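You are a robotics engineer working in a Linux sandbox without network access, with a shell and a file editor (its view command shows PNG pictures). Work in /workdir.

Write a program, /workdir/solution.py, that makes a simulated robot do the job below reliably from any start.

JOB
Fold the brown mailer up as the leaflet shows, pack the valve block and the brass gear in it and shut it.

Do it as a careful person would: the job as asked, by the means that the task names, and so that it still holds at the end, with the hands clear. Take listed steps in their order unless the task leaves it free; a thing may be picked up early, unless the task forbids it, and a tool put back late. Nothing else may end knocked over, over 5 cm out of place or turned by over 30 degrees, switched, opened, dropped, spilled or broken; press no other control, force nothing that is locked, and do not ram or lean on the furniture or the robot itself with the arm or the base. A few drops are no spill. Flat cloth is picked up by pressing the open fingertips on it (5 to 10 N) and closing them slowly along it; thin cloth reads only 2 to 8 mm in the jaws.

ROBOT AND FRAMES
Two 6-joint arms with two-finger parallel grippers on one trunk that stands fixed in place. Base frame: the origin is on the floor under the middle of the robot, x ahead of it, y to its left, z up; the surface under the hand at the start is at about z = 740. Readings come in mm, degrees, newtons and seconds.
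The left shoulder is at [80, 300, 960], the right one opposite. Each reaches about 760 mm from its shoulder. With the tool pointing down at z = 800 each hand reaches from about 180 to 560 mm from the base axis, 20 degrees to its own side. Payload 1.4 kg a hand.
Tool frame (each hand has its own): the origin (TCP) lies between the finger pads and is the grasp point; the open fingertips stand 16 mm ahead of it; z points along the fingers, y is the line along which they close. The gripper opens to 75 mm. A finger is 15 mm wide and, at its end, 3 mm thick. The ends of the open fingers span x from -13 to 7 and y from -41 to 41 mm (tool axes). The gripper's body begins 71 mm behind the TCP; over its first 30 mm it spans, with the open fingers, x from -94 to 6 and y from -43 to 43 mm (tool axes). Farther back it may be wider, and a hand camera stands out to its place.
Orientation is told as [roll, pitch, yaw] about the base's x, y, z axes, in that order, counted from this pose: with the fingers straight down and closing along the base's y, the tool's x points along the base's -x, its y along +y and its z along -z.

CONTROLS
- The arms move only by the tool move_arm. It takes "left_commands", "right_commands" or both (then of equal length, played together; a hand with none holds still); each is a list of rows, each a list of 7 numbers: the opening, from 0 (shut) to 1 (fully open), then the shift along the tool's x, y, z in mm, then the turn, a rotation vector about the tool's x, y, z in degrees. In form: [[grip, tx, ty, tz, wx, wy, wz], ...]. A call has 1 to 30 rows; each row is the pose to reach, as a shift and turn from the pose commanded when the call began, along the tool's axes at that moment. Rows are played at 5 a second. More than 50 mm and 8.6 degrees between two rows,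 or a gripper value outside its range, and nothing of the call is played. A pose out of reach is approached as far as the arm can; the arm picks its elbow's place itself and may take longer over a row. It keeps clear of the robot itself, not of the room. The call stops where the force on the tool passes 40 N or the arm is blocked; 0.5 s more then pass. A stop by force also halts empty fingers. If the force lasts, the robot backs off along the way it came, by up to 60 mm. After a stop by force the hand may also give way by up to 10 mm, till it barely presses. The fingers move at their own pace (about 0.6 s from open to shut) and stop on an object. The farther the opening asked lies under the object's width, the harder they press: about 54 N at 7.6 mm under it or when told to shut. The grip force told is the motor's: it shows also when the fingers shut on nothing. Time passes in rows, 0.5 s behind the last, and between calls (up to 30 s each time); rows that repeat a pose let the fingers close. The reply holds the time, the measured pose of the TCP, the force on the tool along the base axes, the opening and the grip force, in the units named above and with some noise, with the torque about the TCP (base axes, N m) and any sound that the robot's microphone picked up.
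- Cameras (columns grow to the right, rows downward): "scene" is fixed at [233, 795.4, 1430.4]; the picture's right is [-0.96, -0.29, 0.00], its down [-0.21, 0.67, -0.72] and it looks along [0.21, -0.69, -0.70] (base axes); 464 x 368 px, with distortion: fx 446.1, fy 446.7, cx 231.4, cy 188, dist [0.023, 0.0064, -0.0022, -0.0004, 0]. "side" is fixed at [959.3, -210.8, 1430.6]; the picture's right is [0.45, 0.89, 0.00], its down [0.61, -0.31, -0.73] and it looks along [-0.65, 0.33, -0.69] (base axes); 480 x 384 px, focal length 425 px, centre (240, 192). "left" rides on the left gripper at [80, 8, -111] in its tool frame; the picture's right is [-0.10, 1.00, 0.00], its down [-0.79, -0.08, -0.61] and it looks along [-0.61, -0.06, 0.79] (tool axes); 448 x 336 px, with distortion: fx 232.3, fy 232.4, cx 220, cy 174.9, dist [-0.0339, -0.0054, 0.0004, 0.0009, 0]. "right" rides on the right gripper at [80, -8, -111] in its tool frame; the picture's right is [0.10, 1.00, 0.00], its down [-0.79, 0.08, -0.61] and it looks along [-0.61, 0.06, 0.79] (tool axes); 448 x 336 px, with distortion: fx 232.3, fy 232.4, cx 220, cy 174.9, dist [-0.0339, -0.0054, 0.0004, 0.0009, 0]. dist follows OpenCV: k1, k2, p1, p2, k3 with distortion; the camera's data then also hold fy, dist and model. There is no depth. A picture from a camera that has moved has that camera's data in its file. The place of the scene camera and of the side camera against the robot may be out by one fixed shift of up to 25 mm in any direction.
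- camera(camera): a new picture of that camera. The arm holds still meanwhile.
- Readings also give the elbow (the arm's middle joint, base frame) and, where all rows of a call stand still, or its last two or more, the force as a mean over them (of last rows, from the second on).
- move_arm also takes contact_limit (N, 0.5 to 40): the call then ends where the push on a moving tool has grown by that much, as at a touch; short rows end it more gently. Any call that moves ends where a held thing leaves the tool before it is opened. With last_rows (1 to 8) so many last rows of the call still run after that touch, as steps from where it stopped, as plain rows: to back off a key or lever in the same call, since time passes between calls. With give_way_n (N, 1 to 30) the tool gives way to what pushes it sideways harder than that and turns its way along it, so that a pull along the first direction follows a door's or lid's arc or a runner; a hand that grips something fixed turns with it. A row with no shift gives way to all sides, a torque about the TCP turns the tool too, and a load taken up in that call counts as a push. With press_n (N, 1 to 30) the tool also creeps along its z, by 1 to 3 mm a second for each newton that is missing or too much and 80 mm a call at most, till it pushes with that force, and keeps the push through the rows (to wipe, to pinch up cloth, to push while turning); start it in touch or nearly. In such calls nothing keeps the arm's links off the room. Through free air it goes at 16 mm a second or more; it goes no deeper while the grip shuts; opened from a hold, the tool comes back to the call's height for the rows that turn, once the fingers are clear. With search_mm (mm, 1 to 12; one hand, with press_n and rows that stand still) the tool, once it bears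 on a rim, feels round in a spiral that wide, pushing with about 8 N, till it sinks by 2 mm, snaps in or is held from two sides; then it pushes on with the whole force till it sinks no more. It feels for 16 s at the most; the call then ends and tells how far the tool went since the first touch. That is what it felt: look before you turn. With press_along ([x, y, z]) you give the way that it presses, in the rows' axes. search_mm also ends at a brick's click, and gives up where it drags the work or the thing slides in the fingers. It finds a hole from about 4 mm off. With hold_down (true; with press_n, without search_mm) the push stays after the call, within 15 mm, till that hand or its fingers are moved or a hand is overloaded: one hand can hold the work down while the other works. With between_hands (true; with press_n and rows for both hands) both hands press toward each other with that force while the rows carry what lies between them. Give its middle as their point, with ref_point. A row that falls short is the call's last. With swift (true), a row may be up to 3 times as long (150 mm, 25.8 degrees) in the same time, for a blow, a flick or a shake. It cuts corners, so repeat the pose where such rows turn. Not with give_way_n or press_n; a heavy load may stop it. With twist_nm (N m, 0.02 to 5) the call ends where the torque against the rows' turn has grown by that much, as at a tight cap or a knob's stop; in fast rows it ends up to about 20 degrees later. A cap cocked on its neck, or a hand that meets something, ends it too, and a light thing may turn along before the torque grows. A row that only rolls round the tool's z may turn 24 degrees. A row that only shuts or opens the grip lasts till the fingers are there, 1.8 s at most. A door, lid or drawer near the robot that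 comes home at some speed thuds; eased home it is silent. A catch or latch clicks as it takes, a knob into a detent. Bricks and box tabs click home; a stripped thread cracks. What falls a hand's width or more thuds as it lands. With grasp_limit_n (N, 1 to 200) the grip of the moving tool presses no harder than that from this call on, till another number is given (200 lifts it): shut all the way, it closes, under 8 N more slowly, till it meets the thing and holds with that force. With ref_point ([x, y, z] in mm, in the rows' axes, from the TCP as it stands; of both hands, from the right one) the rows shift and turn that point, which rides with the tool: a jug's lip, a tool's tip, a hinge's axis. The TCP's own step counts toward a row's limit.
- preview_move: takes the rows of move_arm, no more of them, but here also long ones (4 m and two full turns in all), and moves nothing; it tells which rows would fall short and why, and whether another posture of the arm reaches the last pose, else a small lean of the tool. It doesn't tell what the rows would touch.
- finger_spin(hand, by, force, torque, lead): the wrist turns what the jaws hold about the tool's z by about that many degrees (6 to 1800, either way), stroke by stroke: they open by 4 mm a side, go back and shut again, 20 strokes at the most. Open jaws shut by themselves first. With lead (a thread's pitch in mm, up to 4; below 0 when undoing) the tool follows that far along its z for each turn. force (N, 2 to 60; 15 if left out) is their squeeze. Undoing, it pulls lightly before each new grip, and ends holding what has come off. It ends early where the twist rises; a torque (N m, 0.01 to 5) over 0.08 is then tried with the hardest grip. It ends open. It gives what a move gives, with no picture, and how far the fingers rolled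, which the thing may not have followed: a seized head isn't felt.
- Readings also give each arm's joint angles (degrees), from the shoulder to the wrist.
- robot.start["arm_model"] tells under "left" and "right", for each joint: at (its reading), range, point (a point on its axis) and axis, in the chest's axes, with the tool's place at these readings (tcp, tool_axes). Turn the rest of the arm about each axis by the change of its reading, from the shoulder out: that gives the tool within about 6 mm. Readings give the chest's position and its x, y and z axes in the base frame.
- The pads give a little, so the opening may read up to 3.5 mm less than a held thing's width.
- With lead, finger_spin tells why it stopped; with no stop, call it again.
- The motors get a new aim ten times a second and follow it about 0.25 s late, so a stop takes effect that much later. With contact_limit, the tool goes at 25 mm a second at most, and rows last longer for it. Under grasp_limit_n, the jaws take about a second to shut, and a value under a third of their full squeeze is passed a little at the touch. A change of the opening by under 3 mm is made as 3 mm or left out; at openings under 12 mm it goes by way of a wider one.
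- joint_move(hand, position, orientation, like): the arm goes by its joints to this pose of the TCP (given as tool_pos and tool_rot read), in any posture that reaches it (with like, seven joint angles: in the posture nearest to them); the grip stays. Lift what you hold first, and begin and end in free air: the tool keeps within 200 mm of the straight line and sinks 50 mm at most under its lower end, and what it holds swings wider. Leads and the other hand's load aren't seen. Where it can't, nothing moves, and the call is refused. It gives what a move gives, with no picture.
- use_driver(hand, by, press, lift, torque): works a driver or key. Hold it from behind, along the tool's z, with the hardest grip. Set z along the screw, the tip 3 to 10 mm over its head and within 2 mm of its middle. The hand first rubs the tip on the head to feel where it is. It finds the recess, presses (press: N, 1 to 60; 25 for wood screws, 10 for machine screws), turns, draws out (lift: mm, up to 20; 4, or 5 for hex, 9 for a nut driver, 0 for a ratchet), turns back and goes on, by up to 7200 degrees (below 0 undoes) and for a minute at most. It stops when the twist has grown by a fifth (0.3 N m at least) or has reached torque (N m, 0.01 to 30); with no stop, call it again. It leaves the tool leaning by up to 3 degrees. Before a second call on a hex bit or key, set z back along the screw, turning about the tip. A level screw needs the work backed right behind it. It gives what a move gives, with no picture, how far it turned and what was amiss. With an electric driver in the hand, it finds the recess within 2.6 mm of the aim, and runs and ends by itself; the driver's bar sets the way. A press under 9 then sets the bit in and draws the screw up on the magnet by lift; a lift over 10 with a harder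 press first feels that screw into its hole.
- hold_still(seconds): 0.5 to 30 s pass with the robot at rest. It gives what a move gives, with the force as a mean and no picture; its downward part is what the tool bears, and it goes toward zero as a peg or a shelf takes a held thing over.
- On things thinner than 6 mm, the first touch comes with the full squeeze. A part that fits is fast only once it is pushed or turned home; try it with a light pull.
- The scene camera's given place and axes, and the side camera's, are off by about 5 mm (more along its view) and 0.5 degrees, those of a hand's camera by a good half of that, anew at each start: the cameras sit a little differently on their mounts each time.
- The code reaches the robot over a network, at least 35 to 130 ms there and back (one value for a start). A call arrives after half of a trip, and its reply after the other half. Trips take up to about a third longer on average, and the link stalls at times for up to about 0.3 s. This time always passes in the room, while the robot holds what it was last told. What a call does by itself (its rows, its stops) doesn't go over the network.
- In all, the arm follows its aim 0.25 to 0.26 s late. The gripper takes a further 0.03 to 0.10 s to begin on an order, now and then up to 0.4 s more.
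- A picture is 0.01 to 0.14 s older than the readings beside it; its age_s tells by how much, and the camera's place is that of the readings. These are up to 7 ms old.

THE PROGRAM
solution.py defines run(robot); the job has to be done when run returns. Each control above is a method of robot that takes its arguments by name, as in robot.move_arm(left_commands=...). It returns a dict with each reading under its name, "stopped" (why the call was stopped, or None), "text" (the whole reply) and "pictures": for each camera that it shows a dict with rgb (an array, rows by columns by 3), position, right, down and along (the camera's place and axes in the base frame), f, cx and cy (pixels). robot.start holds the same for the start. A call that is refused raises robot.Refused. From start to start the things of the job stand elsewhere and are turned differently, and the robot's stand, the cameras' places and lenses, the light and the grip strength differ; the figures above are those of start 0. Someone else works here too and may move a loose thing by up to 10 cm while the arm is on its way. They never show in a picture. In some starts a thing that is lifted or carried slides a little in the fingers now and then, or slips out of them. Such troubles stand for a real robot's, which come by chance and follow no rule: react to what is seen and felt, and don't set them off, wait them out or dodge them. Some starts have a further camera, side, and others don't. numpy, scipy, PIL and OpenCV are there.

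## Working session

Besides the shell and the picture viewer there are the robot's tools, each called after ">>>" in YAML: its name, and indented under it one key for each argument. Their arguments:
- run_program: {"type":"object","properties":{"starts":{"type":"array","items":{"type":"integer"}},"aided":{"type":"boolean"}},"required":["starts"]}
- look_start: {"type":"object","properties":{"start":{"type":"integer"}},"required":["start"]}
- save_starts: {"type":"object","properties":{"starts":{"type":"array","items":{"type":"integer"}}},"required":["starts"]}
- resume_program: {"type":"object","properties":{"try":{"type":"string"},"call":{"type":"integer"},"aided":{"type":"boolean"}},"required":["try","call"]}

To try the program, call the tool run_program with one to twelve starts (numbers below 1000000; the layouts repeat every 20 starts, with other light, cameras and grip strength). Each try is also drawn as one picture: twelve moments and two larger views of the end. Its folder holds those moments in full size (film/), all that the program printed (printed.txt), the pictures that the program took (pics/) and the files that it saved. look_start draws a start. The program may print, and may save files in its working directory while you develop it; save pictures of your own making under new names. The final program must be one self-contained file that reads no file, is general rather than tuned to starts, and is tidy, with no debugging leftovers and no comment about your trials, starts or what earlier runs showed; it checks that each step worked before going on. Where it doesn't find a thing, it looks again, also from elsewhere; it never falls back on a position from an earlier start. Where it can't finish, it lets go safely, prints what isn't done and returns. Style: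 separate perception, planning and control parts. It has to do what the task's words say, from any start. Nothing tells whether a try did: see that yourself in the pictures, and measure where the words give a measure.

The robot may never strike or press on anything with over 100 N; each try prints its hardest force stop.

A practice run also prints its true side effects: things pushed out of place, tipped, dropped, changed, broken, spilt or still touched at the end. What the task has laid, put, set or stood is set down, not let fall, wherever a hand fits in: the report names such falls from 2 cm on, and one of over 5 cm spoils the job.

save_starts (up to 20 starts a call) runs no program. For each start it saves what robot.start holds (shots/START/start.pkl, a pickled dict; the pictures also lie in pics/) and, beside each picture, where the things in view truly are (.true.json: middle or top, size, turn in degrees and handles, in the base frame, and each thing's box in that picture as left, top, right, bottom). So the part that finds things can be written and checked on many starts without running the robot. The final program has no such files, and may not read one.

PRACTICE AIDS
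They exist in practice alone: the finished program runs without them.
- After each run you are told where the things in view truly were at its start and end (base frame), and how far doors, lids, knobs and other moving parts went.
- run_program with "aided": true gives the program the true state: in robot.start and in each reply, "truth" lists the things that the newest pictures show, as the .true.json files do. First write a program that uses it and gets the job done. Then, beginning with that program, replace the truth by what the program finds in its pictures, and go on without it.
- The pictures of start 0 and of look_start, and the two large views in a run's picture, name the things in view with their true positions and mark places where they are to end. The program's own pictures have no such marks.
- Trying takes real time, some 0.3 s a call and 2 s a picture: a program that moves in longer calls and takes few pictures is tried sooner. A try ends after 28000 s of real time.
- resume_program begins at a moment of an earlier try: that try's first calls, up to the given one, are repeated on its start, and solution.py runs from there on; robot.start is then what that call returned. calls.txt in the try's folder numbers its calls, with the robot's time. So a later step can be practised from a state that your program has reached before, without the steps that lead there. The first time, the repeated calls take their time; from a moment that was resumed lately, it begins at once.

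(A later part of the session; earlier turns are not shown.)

View /workdir/dev/s0_scene.png

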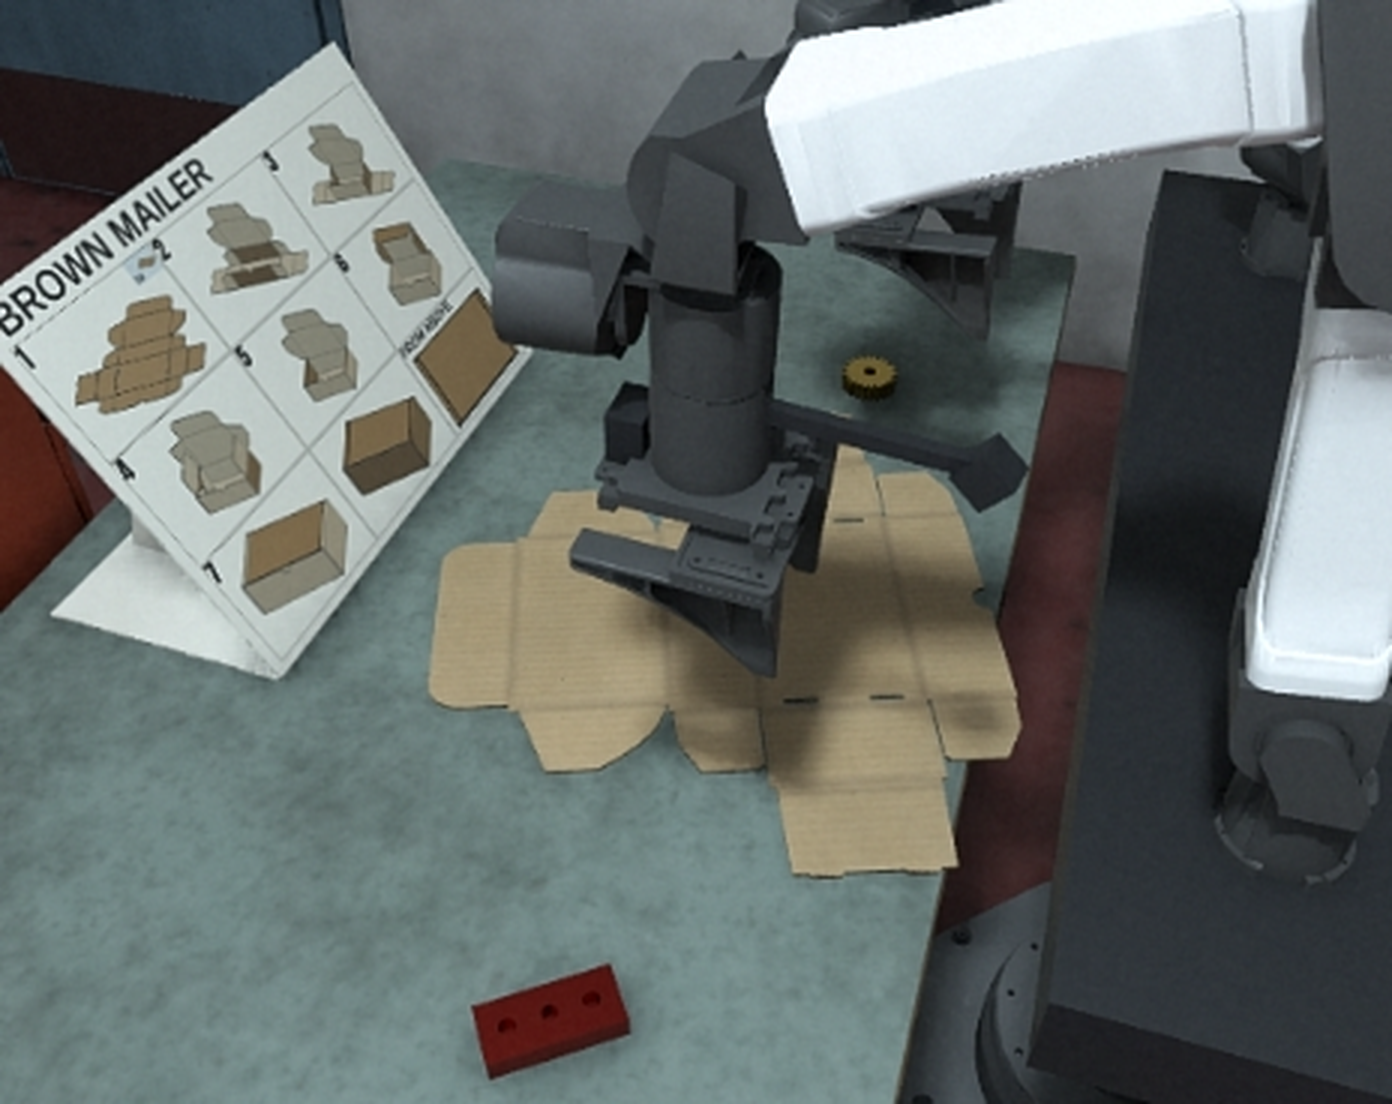

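View /workdir/dev/s0_right.png

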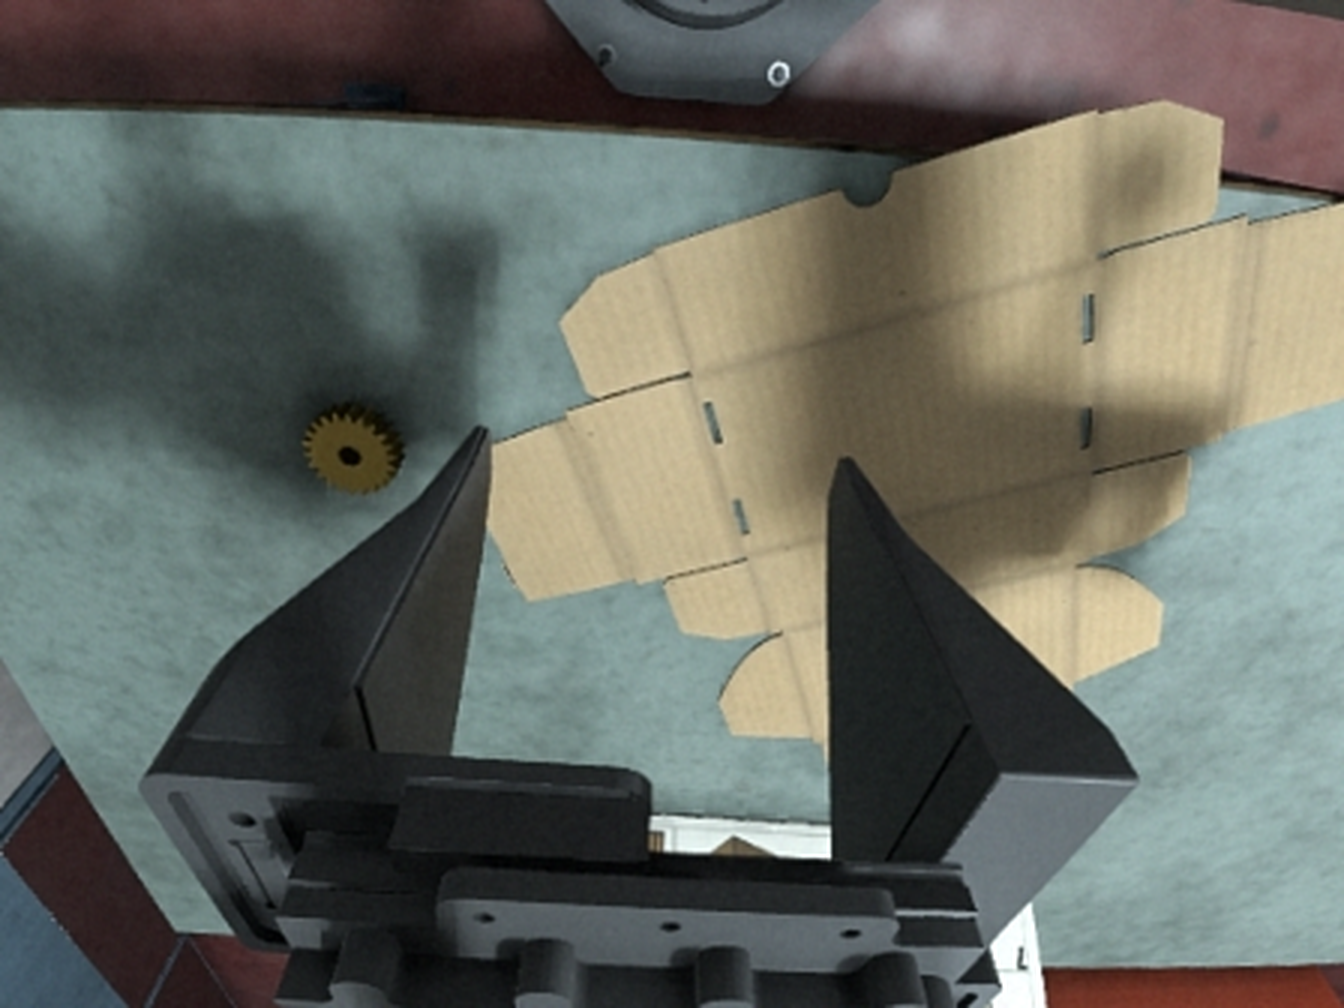

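View /workdir/dev/s0_side.png

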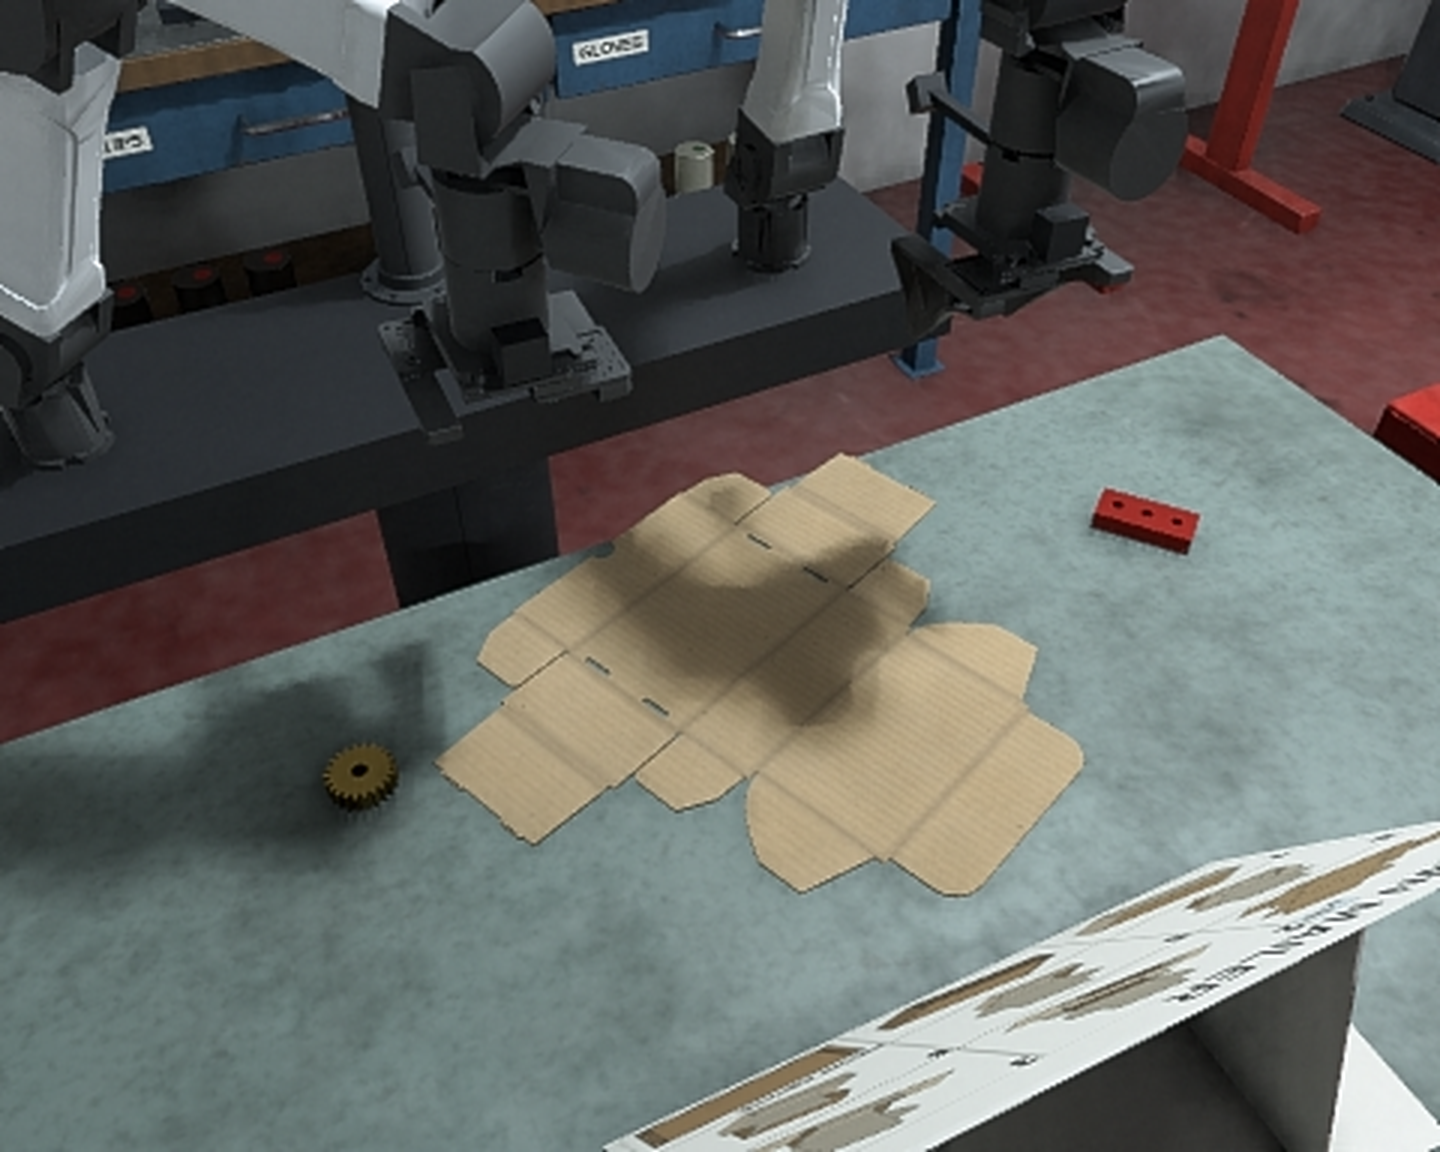

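```bash
cd /workdir; python3 - <<'E'
from PIL import Image
import numpy as np, json, glob
for c in ['scene','side']:
  for k in range(2):
    ims=[Image.open(f'shots/{s}/pics/000_{c}.png') for s in range(k*10,k*10+10)]
    w,h=ims[0].size
    M=Image.new('RGB',(w*4,h*3))
    for i,im in enumerate(ims): M.paste(im,((i%4)*w,(i//4)*h))
    M.save(f'dev/m_{c}{k}.png')
# hinge data in the mailer frame
acc={}
for s in range(20):
    T={}
    for f in glob.glob(f'shots/{s}/pics/*.true.json'):
        for t in json.load(open(f))['things']: T[t['name']]=t
    m=T['brown mailer']; a=np.radians(m['yaw']+90); c=np.array(m['centre'])
    R=np.array([[np.cos(a),-np.sin(a),0],[np.sin(a),np.cos(a),0],[0,0,1]])
    for n,t in T.items():
        if 'moves' in t:
            acc.setdefault(n,[]).append(np.r_[R.T@(np.array(t['centre'])-c),R.T@(np.array(t['pivot'])-c),R.T@np.array(t['axis']),R.T@(np.array(t['handles'][0])-c) if 'handles' in t else [np.nan]*3, t['shut_open'], t['now']])
    t=T['brown mailer inside']; acc.setdefault('inside',[]).append(R.T@(np.array(t['top'])-c))
np.set_printoptions(precision=1,suppress=True,linewidth=200)
for n,v in sorted(acc.items()): print(n.replace('brown mailer ',''),len(v),np.mean(v,0))
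E
```

```text
back wall 12 [88.1  0.1  0.  56.4  0.2  0.   0.  -1.   0.   nan  nan  nan 90.   0.   0. ]
front wall 13 [-87.8   0.2   0.  -56.6   0.3   0.   -0.    1.    0.    nan   nan   nan  90.    0.    0. ]
left back ear 14 [ 86.6 120.1   0.   88.8  95.2   0.    1.    0.    0.   82.8 139.5   0.   90.    0.    0. ]
left front ear 15 [-86.6 120.2   0.  -88.5  95.1   0.    1.   -0.    0.  -82.6 139.8   0.   90.    0.    0. ]
left inner wall 18 [  0.2 199.2   0.    0.3 168.3   0.    1.   -0.    0.    0.3 222.6   0.   90.    0.    0. ]
left lid wing 8 [174.9 109.8   0.  172.9  86.7   0.    1.   -0.    0.  186.5 132.5   0.   90.    0.    0. ]
left outer wall 17 [  0.2 130.3   0.    0.1  98.5   0.    1.   -0.    0.    nan   nan   nan  90.    0.    0. ]
left wall top 18 [  0.5 165.1   0.    0.1 161.5   0.    1.   -0.    0.    nan   nan   nan  90.    0.    0. ]
lid 5 [174.2  -0.1   0.  119.2   0.1   0.    0.   -1.    0.    nan   nan   nan  90.    0.    0. ]
right back ear 10 [  87.2 -119.4    0.    89.3  -94.4    0.    -1.    -0.     0.    83.1 -139.1    0.    90.     0.     0. ]
right front ear 16 [ -86.8 -119.8    0.   -88.8  -94.8    0.    -1.    -0.     0.   -82.8 -139.2    0.    90.     0.     0. ]
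right inner wall 18 [  -0.  -199.     0.    -0.1 -168.     0.    -1.    -0.     0.    -0.1 -222.4    0.    90.     0.     0. ]
right lid wing 6 [ 175.1 -109.9    0.   173.2  -86.7    0.    -1.    -0.     0.   186.4 -132.7    0.    90.     0.     0. ]
right outer wall 16 [   0.1 -130.     0.    -0.   -98.1    0.    -1.    -0.     0.     nan    nan    nan   90.     0.     0. ]
right wall top 14 [   0.1 -164.6    0.     0.1 -161.1    0.    -1.    -0.     0.     nan    nan    nan   90.     0.     0. ]
tuck flap 2 [257.3   1.5   0.  229.    1.4   0.    0.   -1.    0.  277.2   1.6   0.   90.    0.    0. ]
inside 20 [4.  0.1 2. ]
```

View /workdir/dev/m_scene0.png

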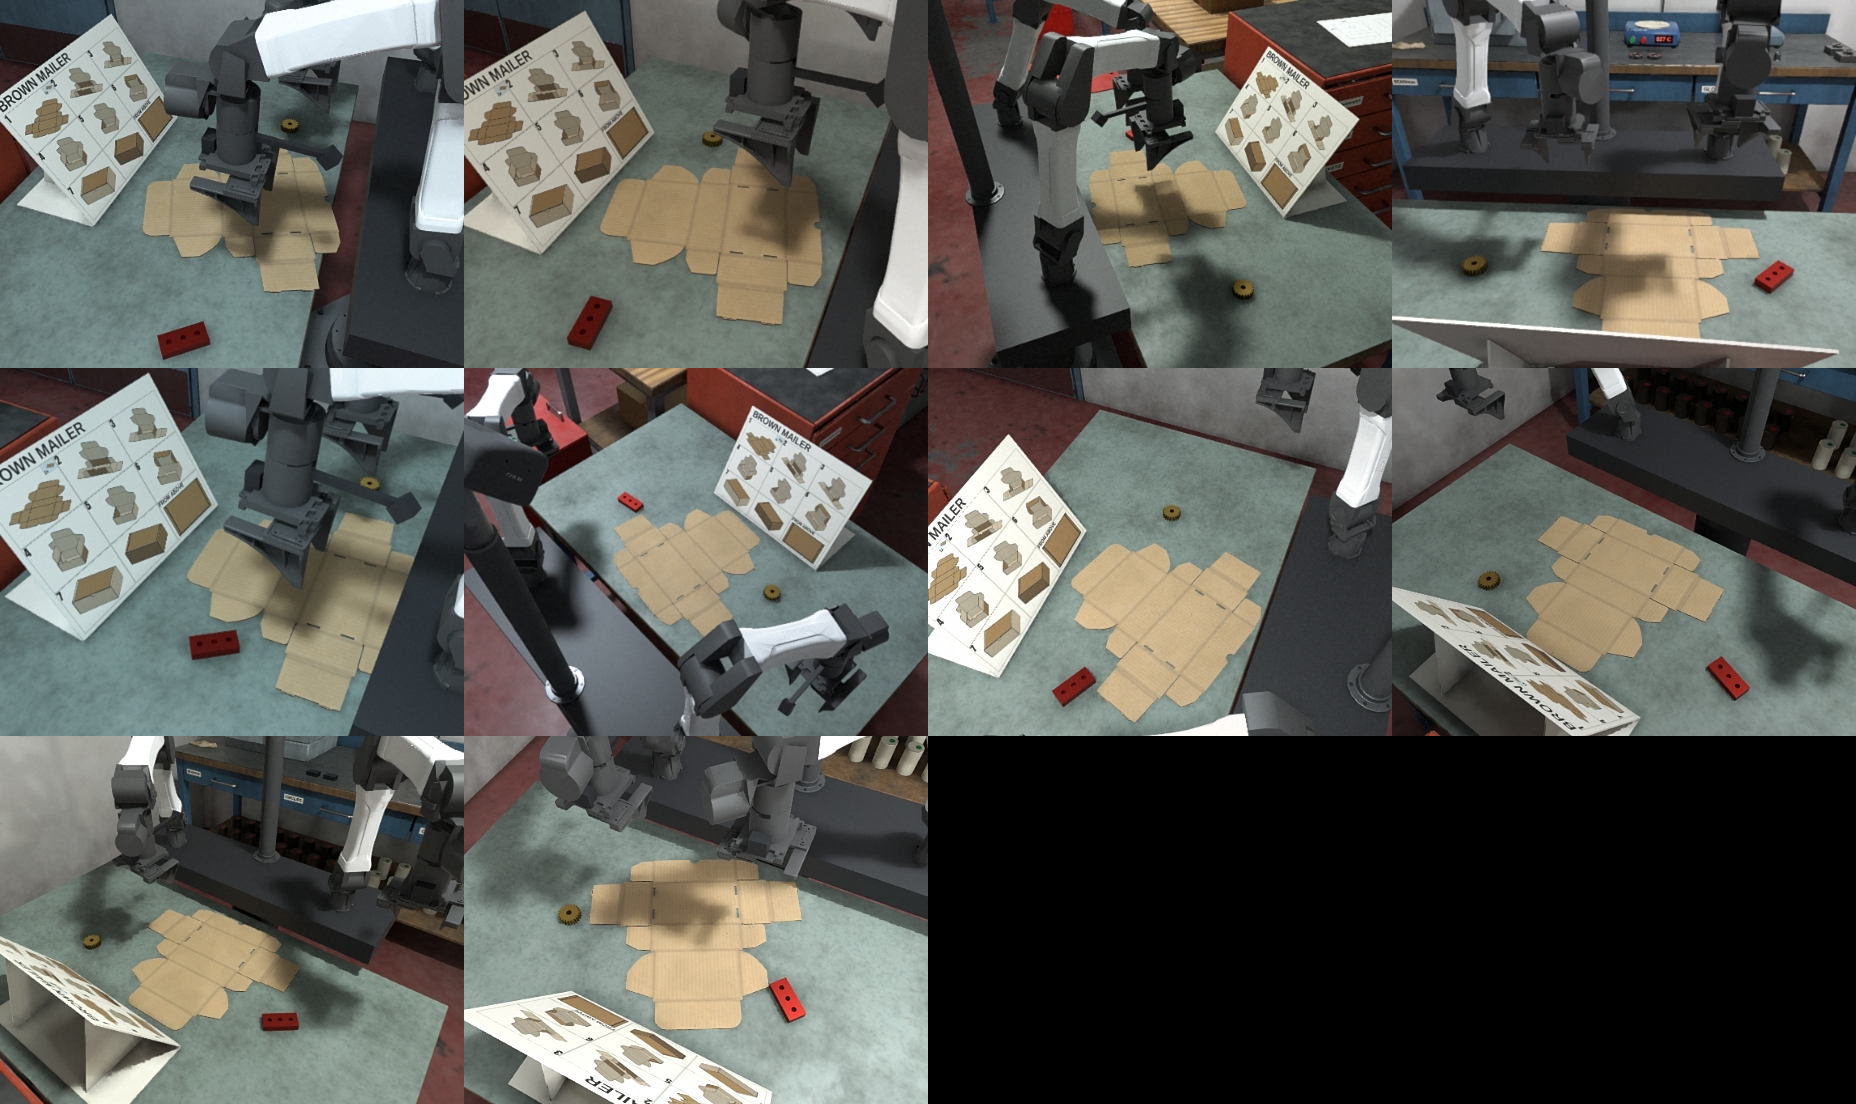

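View /workdir/dev/m_scene1.png

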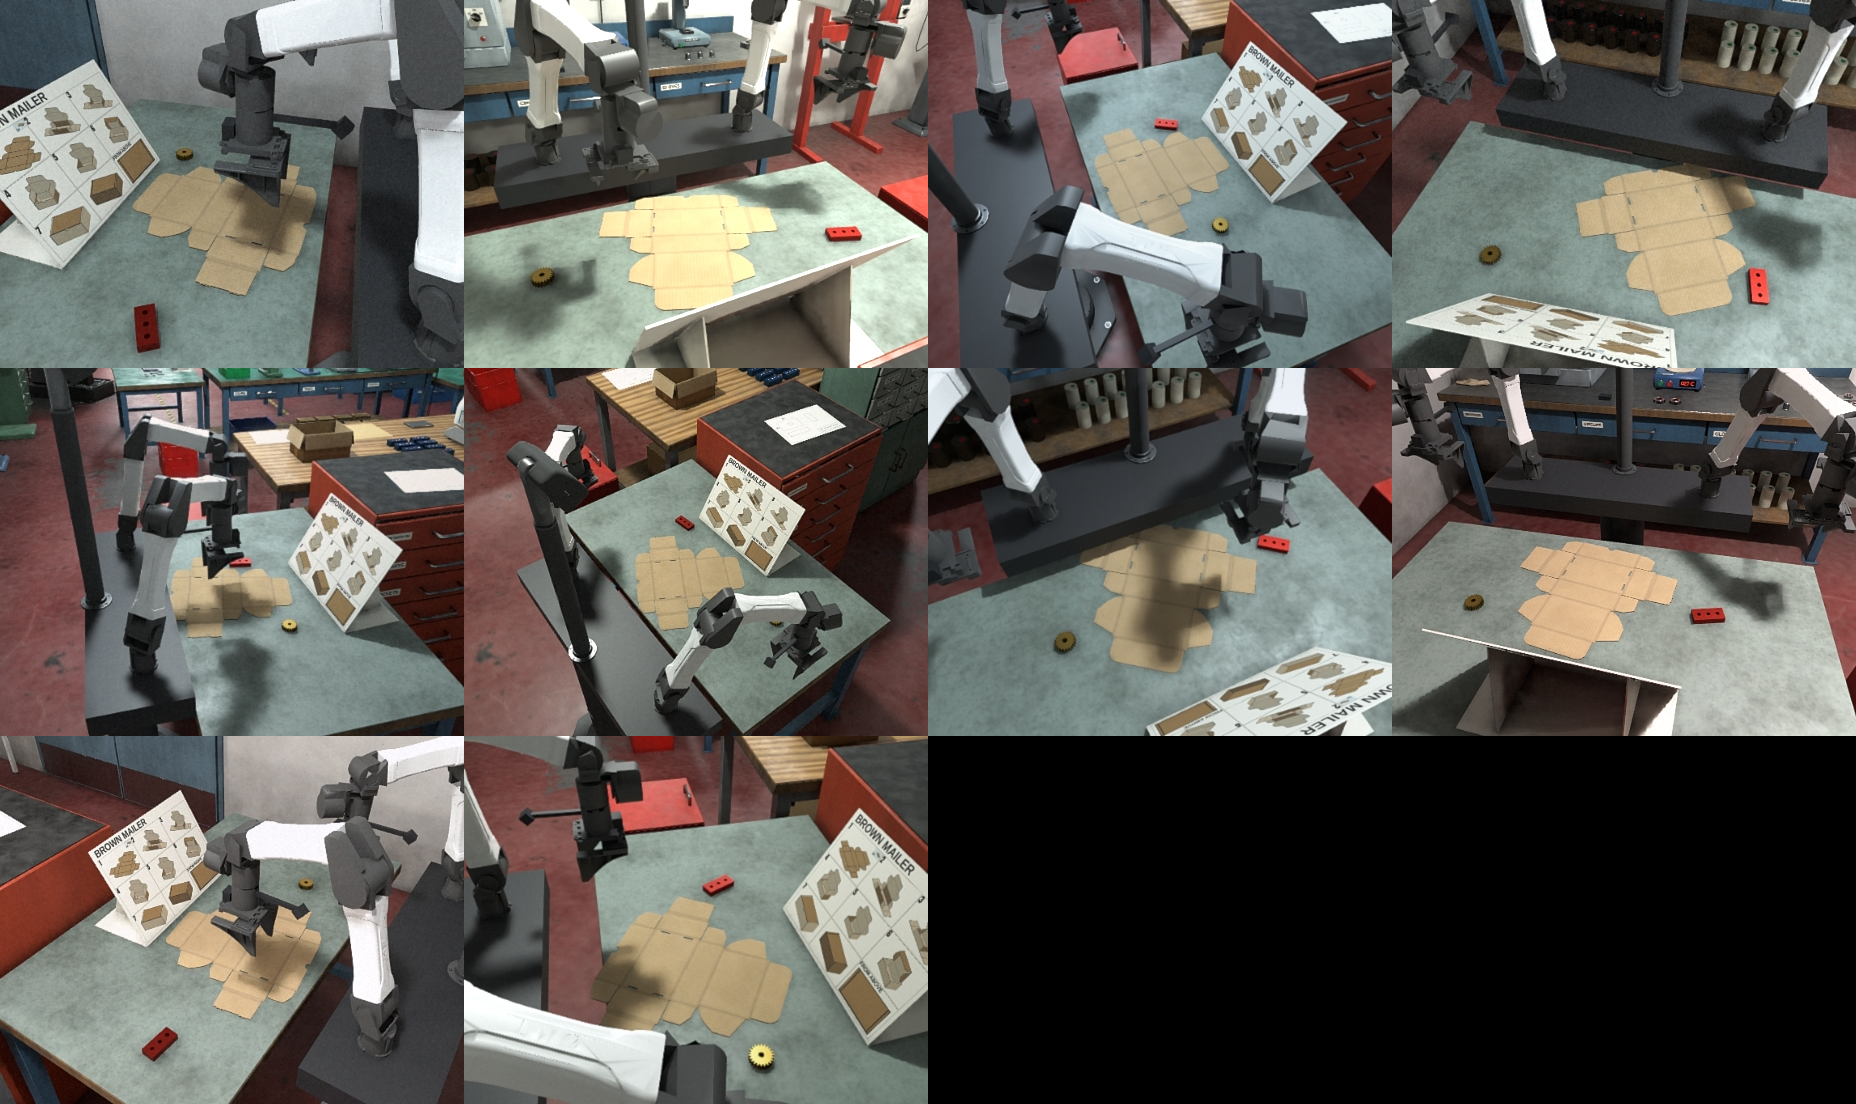

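```bash
cd /workdir; python3 - <<'E'
from PIL import Image
import numpy as np, cv2
im=cv2.imread('shots/4/pics/000_scene.png')
cv2.imwrite('dev/t.png',cv2.resize(im[0:290,0:240],None,fx=5,fy=5,interpolation=cv2.INTER_CUBIC))
ims=[Image.open(f'shots/{s}/pics/000_side.png') for s in range(20)]
w,h=ims[0].size
M=Image.new('RGB',(w*5,h*4))
for i,im in enumerate(ims): M.paste(im,((i%5)*w,(i//5)*h))
M.resize((2000,1280)).save('dev/m_side.png')
E
```

```text
(no output)
```

View /workdir/dev/t.png

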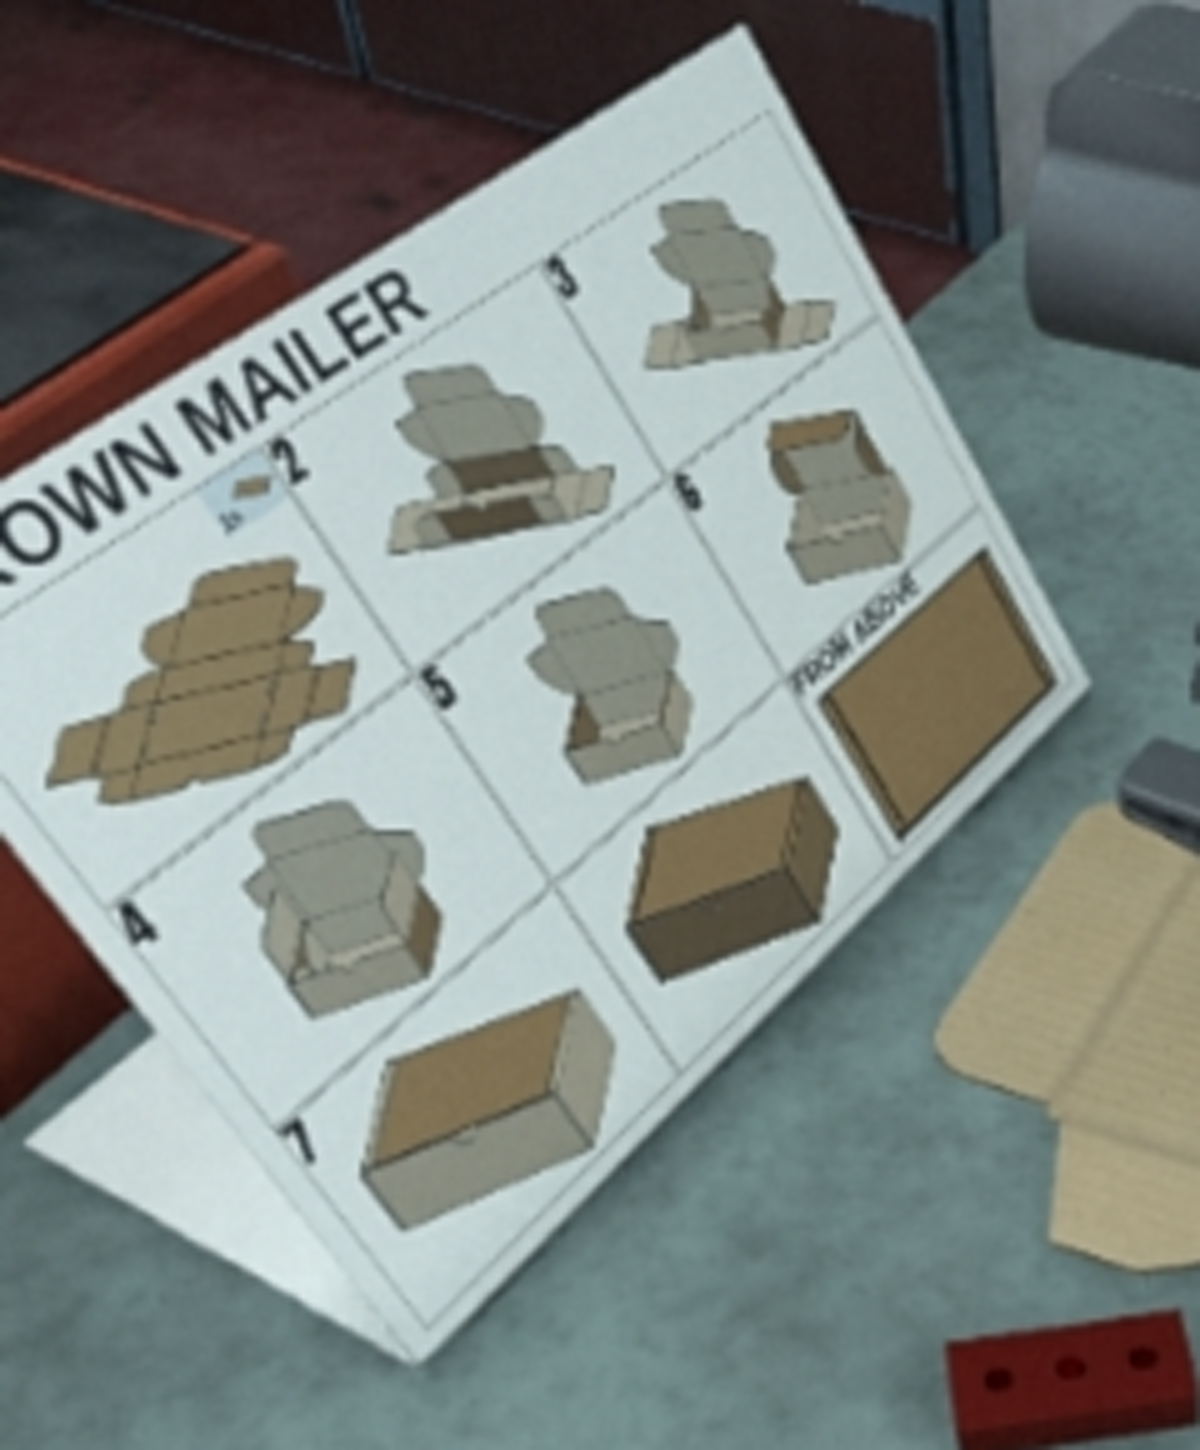

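View /workdir/dev/m_side.png

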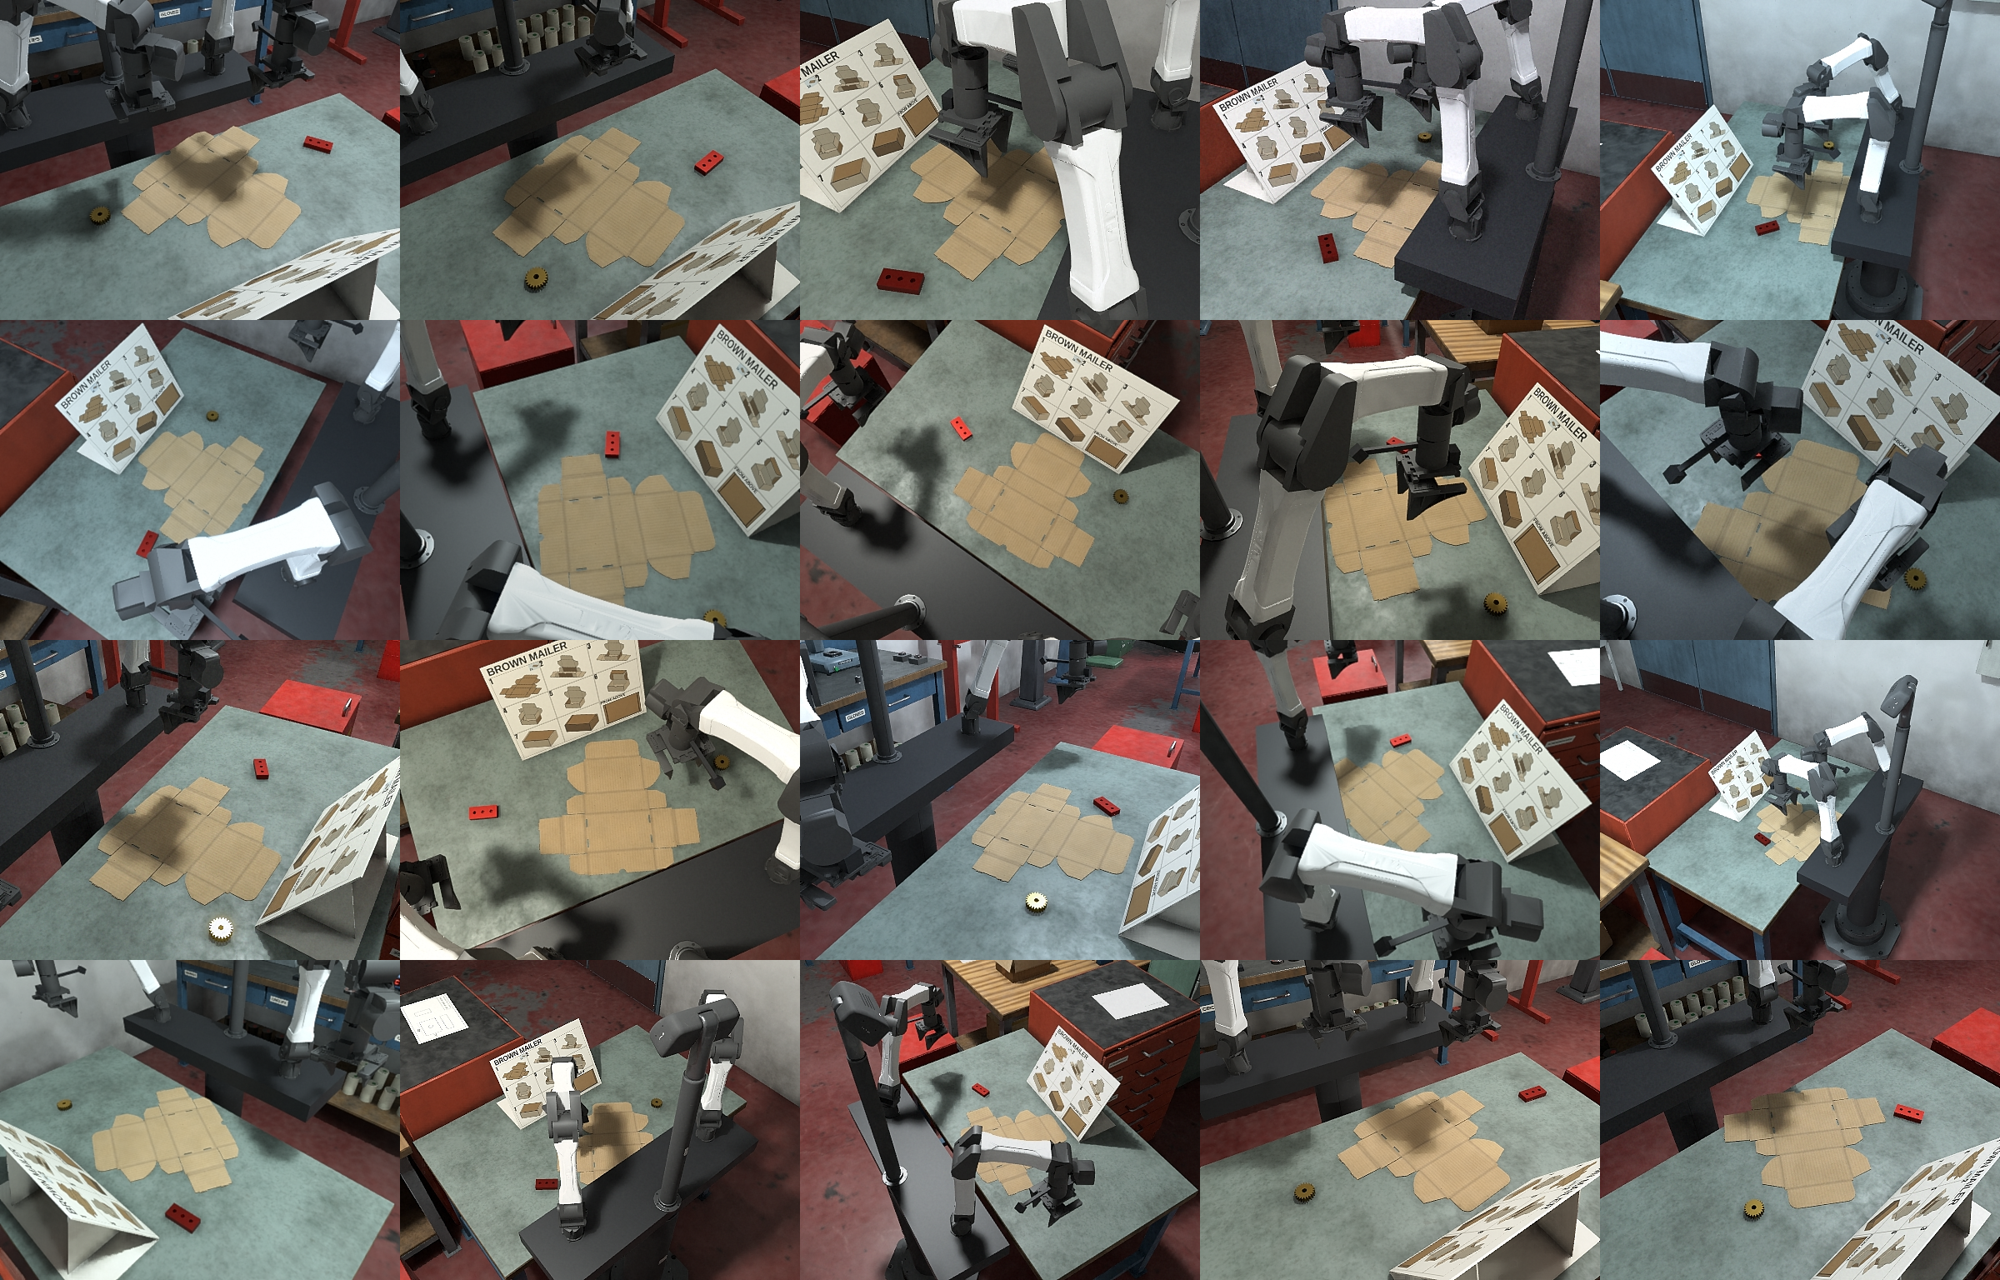

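```bash
cd /workdir; which gcc g++ cc clang; python3 -c "import numba" ; python3 -c "import matplotlib"; cat > dev/base.py <<'E'
import time, pickle
import numpy as np, cv2
from scipy.spatial.transform import Rotation as Rot
np.set_printoptions(precision=1,suppress=True,linewidth=200)
R0=np.diag([-1.,1.,-1.])
def rpy(r,p,y): return Rot.from_euler('xyz',[r,p,y],degrees=True).as_matrix()@R0
def to_rpy(R): return Rot.from_matrix(R@R0).as_euler('xyz',degrees=True)
def rot(axis,deg):
    a=np.asarray(axis,float); return Rot.from_rotvec(a/np.linalg.norm(a)*np.radians(deg)).as_matrix()
def rv(R): return np.degrees(Rot.from_matrix(R).as_rotvec())
def from_rv(v): return Rot.from_rotvec(np.radians(v)).as_matrix()
def frame(z,x):
    z=np.asarray(z,float); z=z/np.linalg.norm(z); x=np.asarray(x,float); x=x-z*(x@z); x/=np.linalg.norm(x)
    return np.c_[x,np.cross(z,x),z]
class Kin:
    IDX=[0,1,3,4,5,6]
    def __init__(s,m,chest=(0,0,960)):
        s.at=np.array(m['at'])[s.IDX]; s.rng=np.array(m['range'])[s.IDX]
        s.pt=np.array(m['point'])[s.IDX]+chest; s.ax=np.array(m['axis'])[s.IDX]; s.ax/=np.linalg.norm(s.ax,axis=1)[:,None]
        s.p=np.array(m['tcp'])+chest; u,_,v=np.linalg.svd(np.array(m['tool_axes']).T); s.R=u@v
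    def fk(s,q,full=False):
        R=np.eye(3); t=np.zeros(3); pts=[];axs=[]
        for i in range(6):
            a=s.ax[i]; th=np.radians(q[i]-s.at[i])
            pts.append(R@s.pt[i]+t); axs.append(R@a)
            K=np.array([[0,-a[2],a[1]],[a[2],0,-a[0]],[-a[1],a[0],0]])
            Ri=np.eye(3)+np.sin(th)*K+(1-np.cos(th))*K@K
            t=t+R@(s.pt[i]-Ri@s.pt[i]); R=R@Ri
        if full: return R@s.p+t,R@s.R,np.array(pts),np.array(axs)
        return R@s.p+t,R@s.R
    def ik(s,p,R,q=None,it=40):
        q=np.array(s.at if q is None else q,float)
        for _ in range(it):
            pp,RR,pts,axs=s.fk(q,True)
            e=np.r_[p-pp,200*Rot.from_matrix(R@RR.T).as_rotvec()]
            if np.linalg.norm(e)<.05: break
            J=np.vstack([np.cross(axs,pp-pts).T,200*axs.T])
            d=np.degrees(np.linalg.solve(J.T@J+25*np.eye(6),J.T@e)); d*=min(1,25/np.abs(d).max())
            q=np.clip(q+d,s.rng[:,0],s.rng[:,1])
        return q,np.linalg.norm(e)
H=('left','right')
class Bot:
    def __init__(s,robot):
        s.r=robot; s.last=robot.start; s.n=0; s.log=[]
        s.cmd={h:s.pose(h) for h in H}; s.grip={h:min(1,s.last[h+'_gripper_width']/75) for h in H}
    def pose(s,h): return np.array(s.last[h+'_tool_pos']),rpy(*s.last[h+'_tool_rot'])
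    def note(s,r,tag=''):
        s.last=r; s.n+=1; s.log.append((tag,{k:v for k,v in r.items() if k!='text'},dict(s.cmd)))
    def play(s,paths,grips={},tag='',**kw):
        """paths: hand -> list of (p,R[,grip]) way points"""
        n=max(len(v) for v in paths.values())
        i=0
        while i<n:
            args={};new={}
            for h,path in paths.items():
                path=list(path)+[path[-1]]*(n-len(path)); p0,Rc=s.cmd[h]; rows=[]
                for w in path[i:i+30]:
                    if len(w)>2: s.grip[h]=w[2]
                    rows.append([float(s.grip[h])]+[float(x) for x in np.r_[Rc.T@(w[0]-p0),rv(Rc.T@w[1])]])
                args[h+'_commands']=rows; new[h]=(np.array(w[0],float),w[1])
            t=time.time(); r=s.r.move_arm(**args,**kw); s.dt=time.time()-t
            s.cmd.update(new); s.note(r,tag); i+=30
            if r['stopped']:
                print('STOP',tag,r['stopped'])
                for h in paths: s.cmd[h]=s.pose(h)
                break
        return r
    def line(s,a,b,step=40,turn=7,n=1):
        n=max(n,int(np.ceil(np.linalg.norm(b[0]-a[0])/step)),int(np.ceil(np.linalg.norm(rv(a[1].T@b[1]))/turn)))
        w=rv(a[1].T@b[1])
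        return [(a[0]+(b[0]-a[0])*k/n,a[1]@from_rv(w*k/n))+tuple(b[2:]) for k in range(1,n+1)]
    def go(s,left=None,right=None,step=40,turn=7,n=1,tag='',**kw):
        T={h:t for h,t in (('left',left),('right',right)) if t is not None}
        paths={}
        for h,t in T.items():
            ws=t if isinstance(t,list) else [t]; a=s.cmd[h]; path=[]
            for w in ws:
                w=(np.array(w[0],float),)+tuple(w[1:]); path+=s.line(a,w,step,turn,n); a=w
            paths[h]=path
        return s.play(paths,tag=tag,**kw)
    def show(s,h,tag=''):
        p,R=s.pose(h); pc,Rc=s.cmd[h]; r=s.last
        print(f"#{s.n} t={r['time']:.1f} {tag} {h[0]} p={p} e={p-pc} er={rv(R@Rc.T)} F={np.array(r[h+'_ft_force'])} w={r[h+'_gripper_width']}")
    def cam(s,c):
        t=time.time(); r=s.r.camera(camera=c); s.dt=time.time()-t; s.note(r,'cam '+c); return r['pictures'][c]
    def truth(s): return {t['name'].replace('brown mailer ',''):t for t in s.last.get('truth',[])}
    def dump(s): pickle.dump(s.log,open('log.pkl','wb'))
E
cat > dev/e1.py <<'E'
def run(robot):
    import os
    print(os.getcwd(), type(robot.start.get('truth')))
    b=Bot(robot)
    print([k for k in robot.start])
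    r=b.go(left=([330,250,950],rpy(0,0,0)),right=([380,-50,980],rpy(0,0,0)))
    print(b.dt,list(r['pictures'])); print(r['text'][:1500]); print([k for k in r])
    b.show('left');b.show('right')
    b.cam('right'); print(b.dt, b.last['time'])
    b.go(right=([470,0,980],rpy(0,-25,0))); b.show('right'); b.cam('right')
    b.go(right=([450,0,930],rpy(0,-38,0))); b.show('right'); b.cam('right')
    b.go(right=([580,0,900],rpy(0,-90,0))); b.show('right'); b.cam('right')
    b.go(right=([560,0,1000],rpy(0,-100,0))); b.show('right'); b.cam('right')
    print(b.dt)
    b.dump()
E
cat dev/base.py dev/e1.py > solution.py
```

```text
which: no gcc in (/usr/local/sbin:/usr/local/bin:/usr/sbin:/usr/bin:/sbin:/bin)
which: no g++ in (/usr/local/sbin:/usr/local/bin:/usr/sbin:/usr/bin:/sbin:/bin)
which: no cc in (/usr/local/sbin:/usr/local/bin:/usr/sbin:/usr/bin:/sbin:/bin)
which: no clang in (/usr/local/sbin:/usr/local/bin:/usr/sbin:/usr/bin:/sbin:/bin)
Traceback (most recent call last):
  File "<string>", line 1, in <module>
    import numba
ModuleNotFoundError: No module named 'numba'
Traceback (most recent call last):
  File "<string>", line 1, in <module>
    import matplotlib
ModuleNotFoundError: No module named 'matplotlib'
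```

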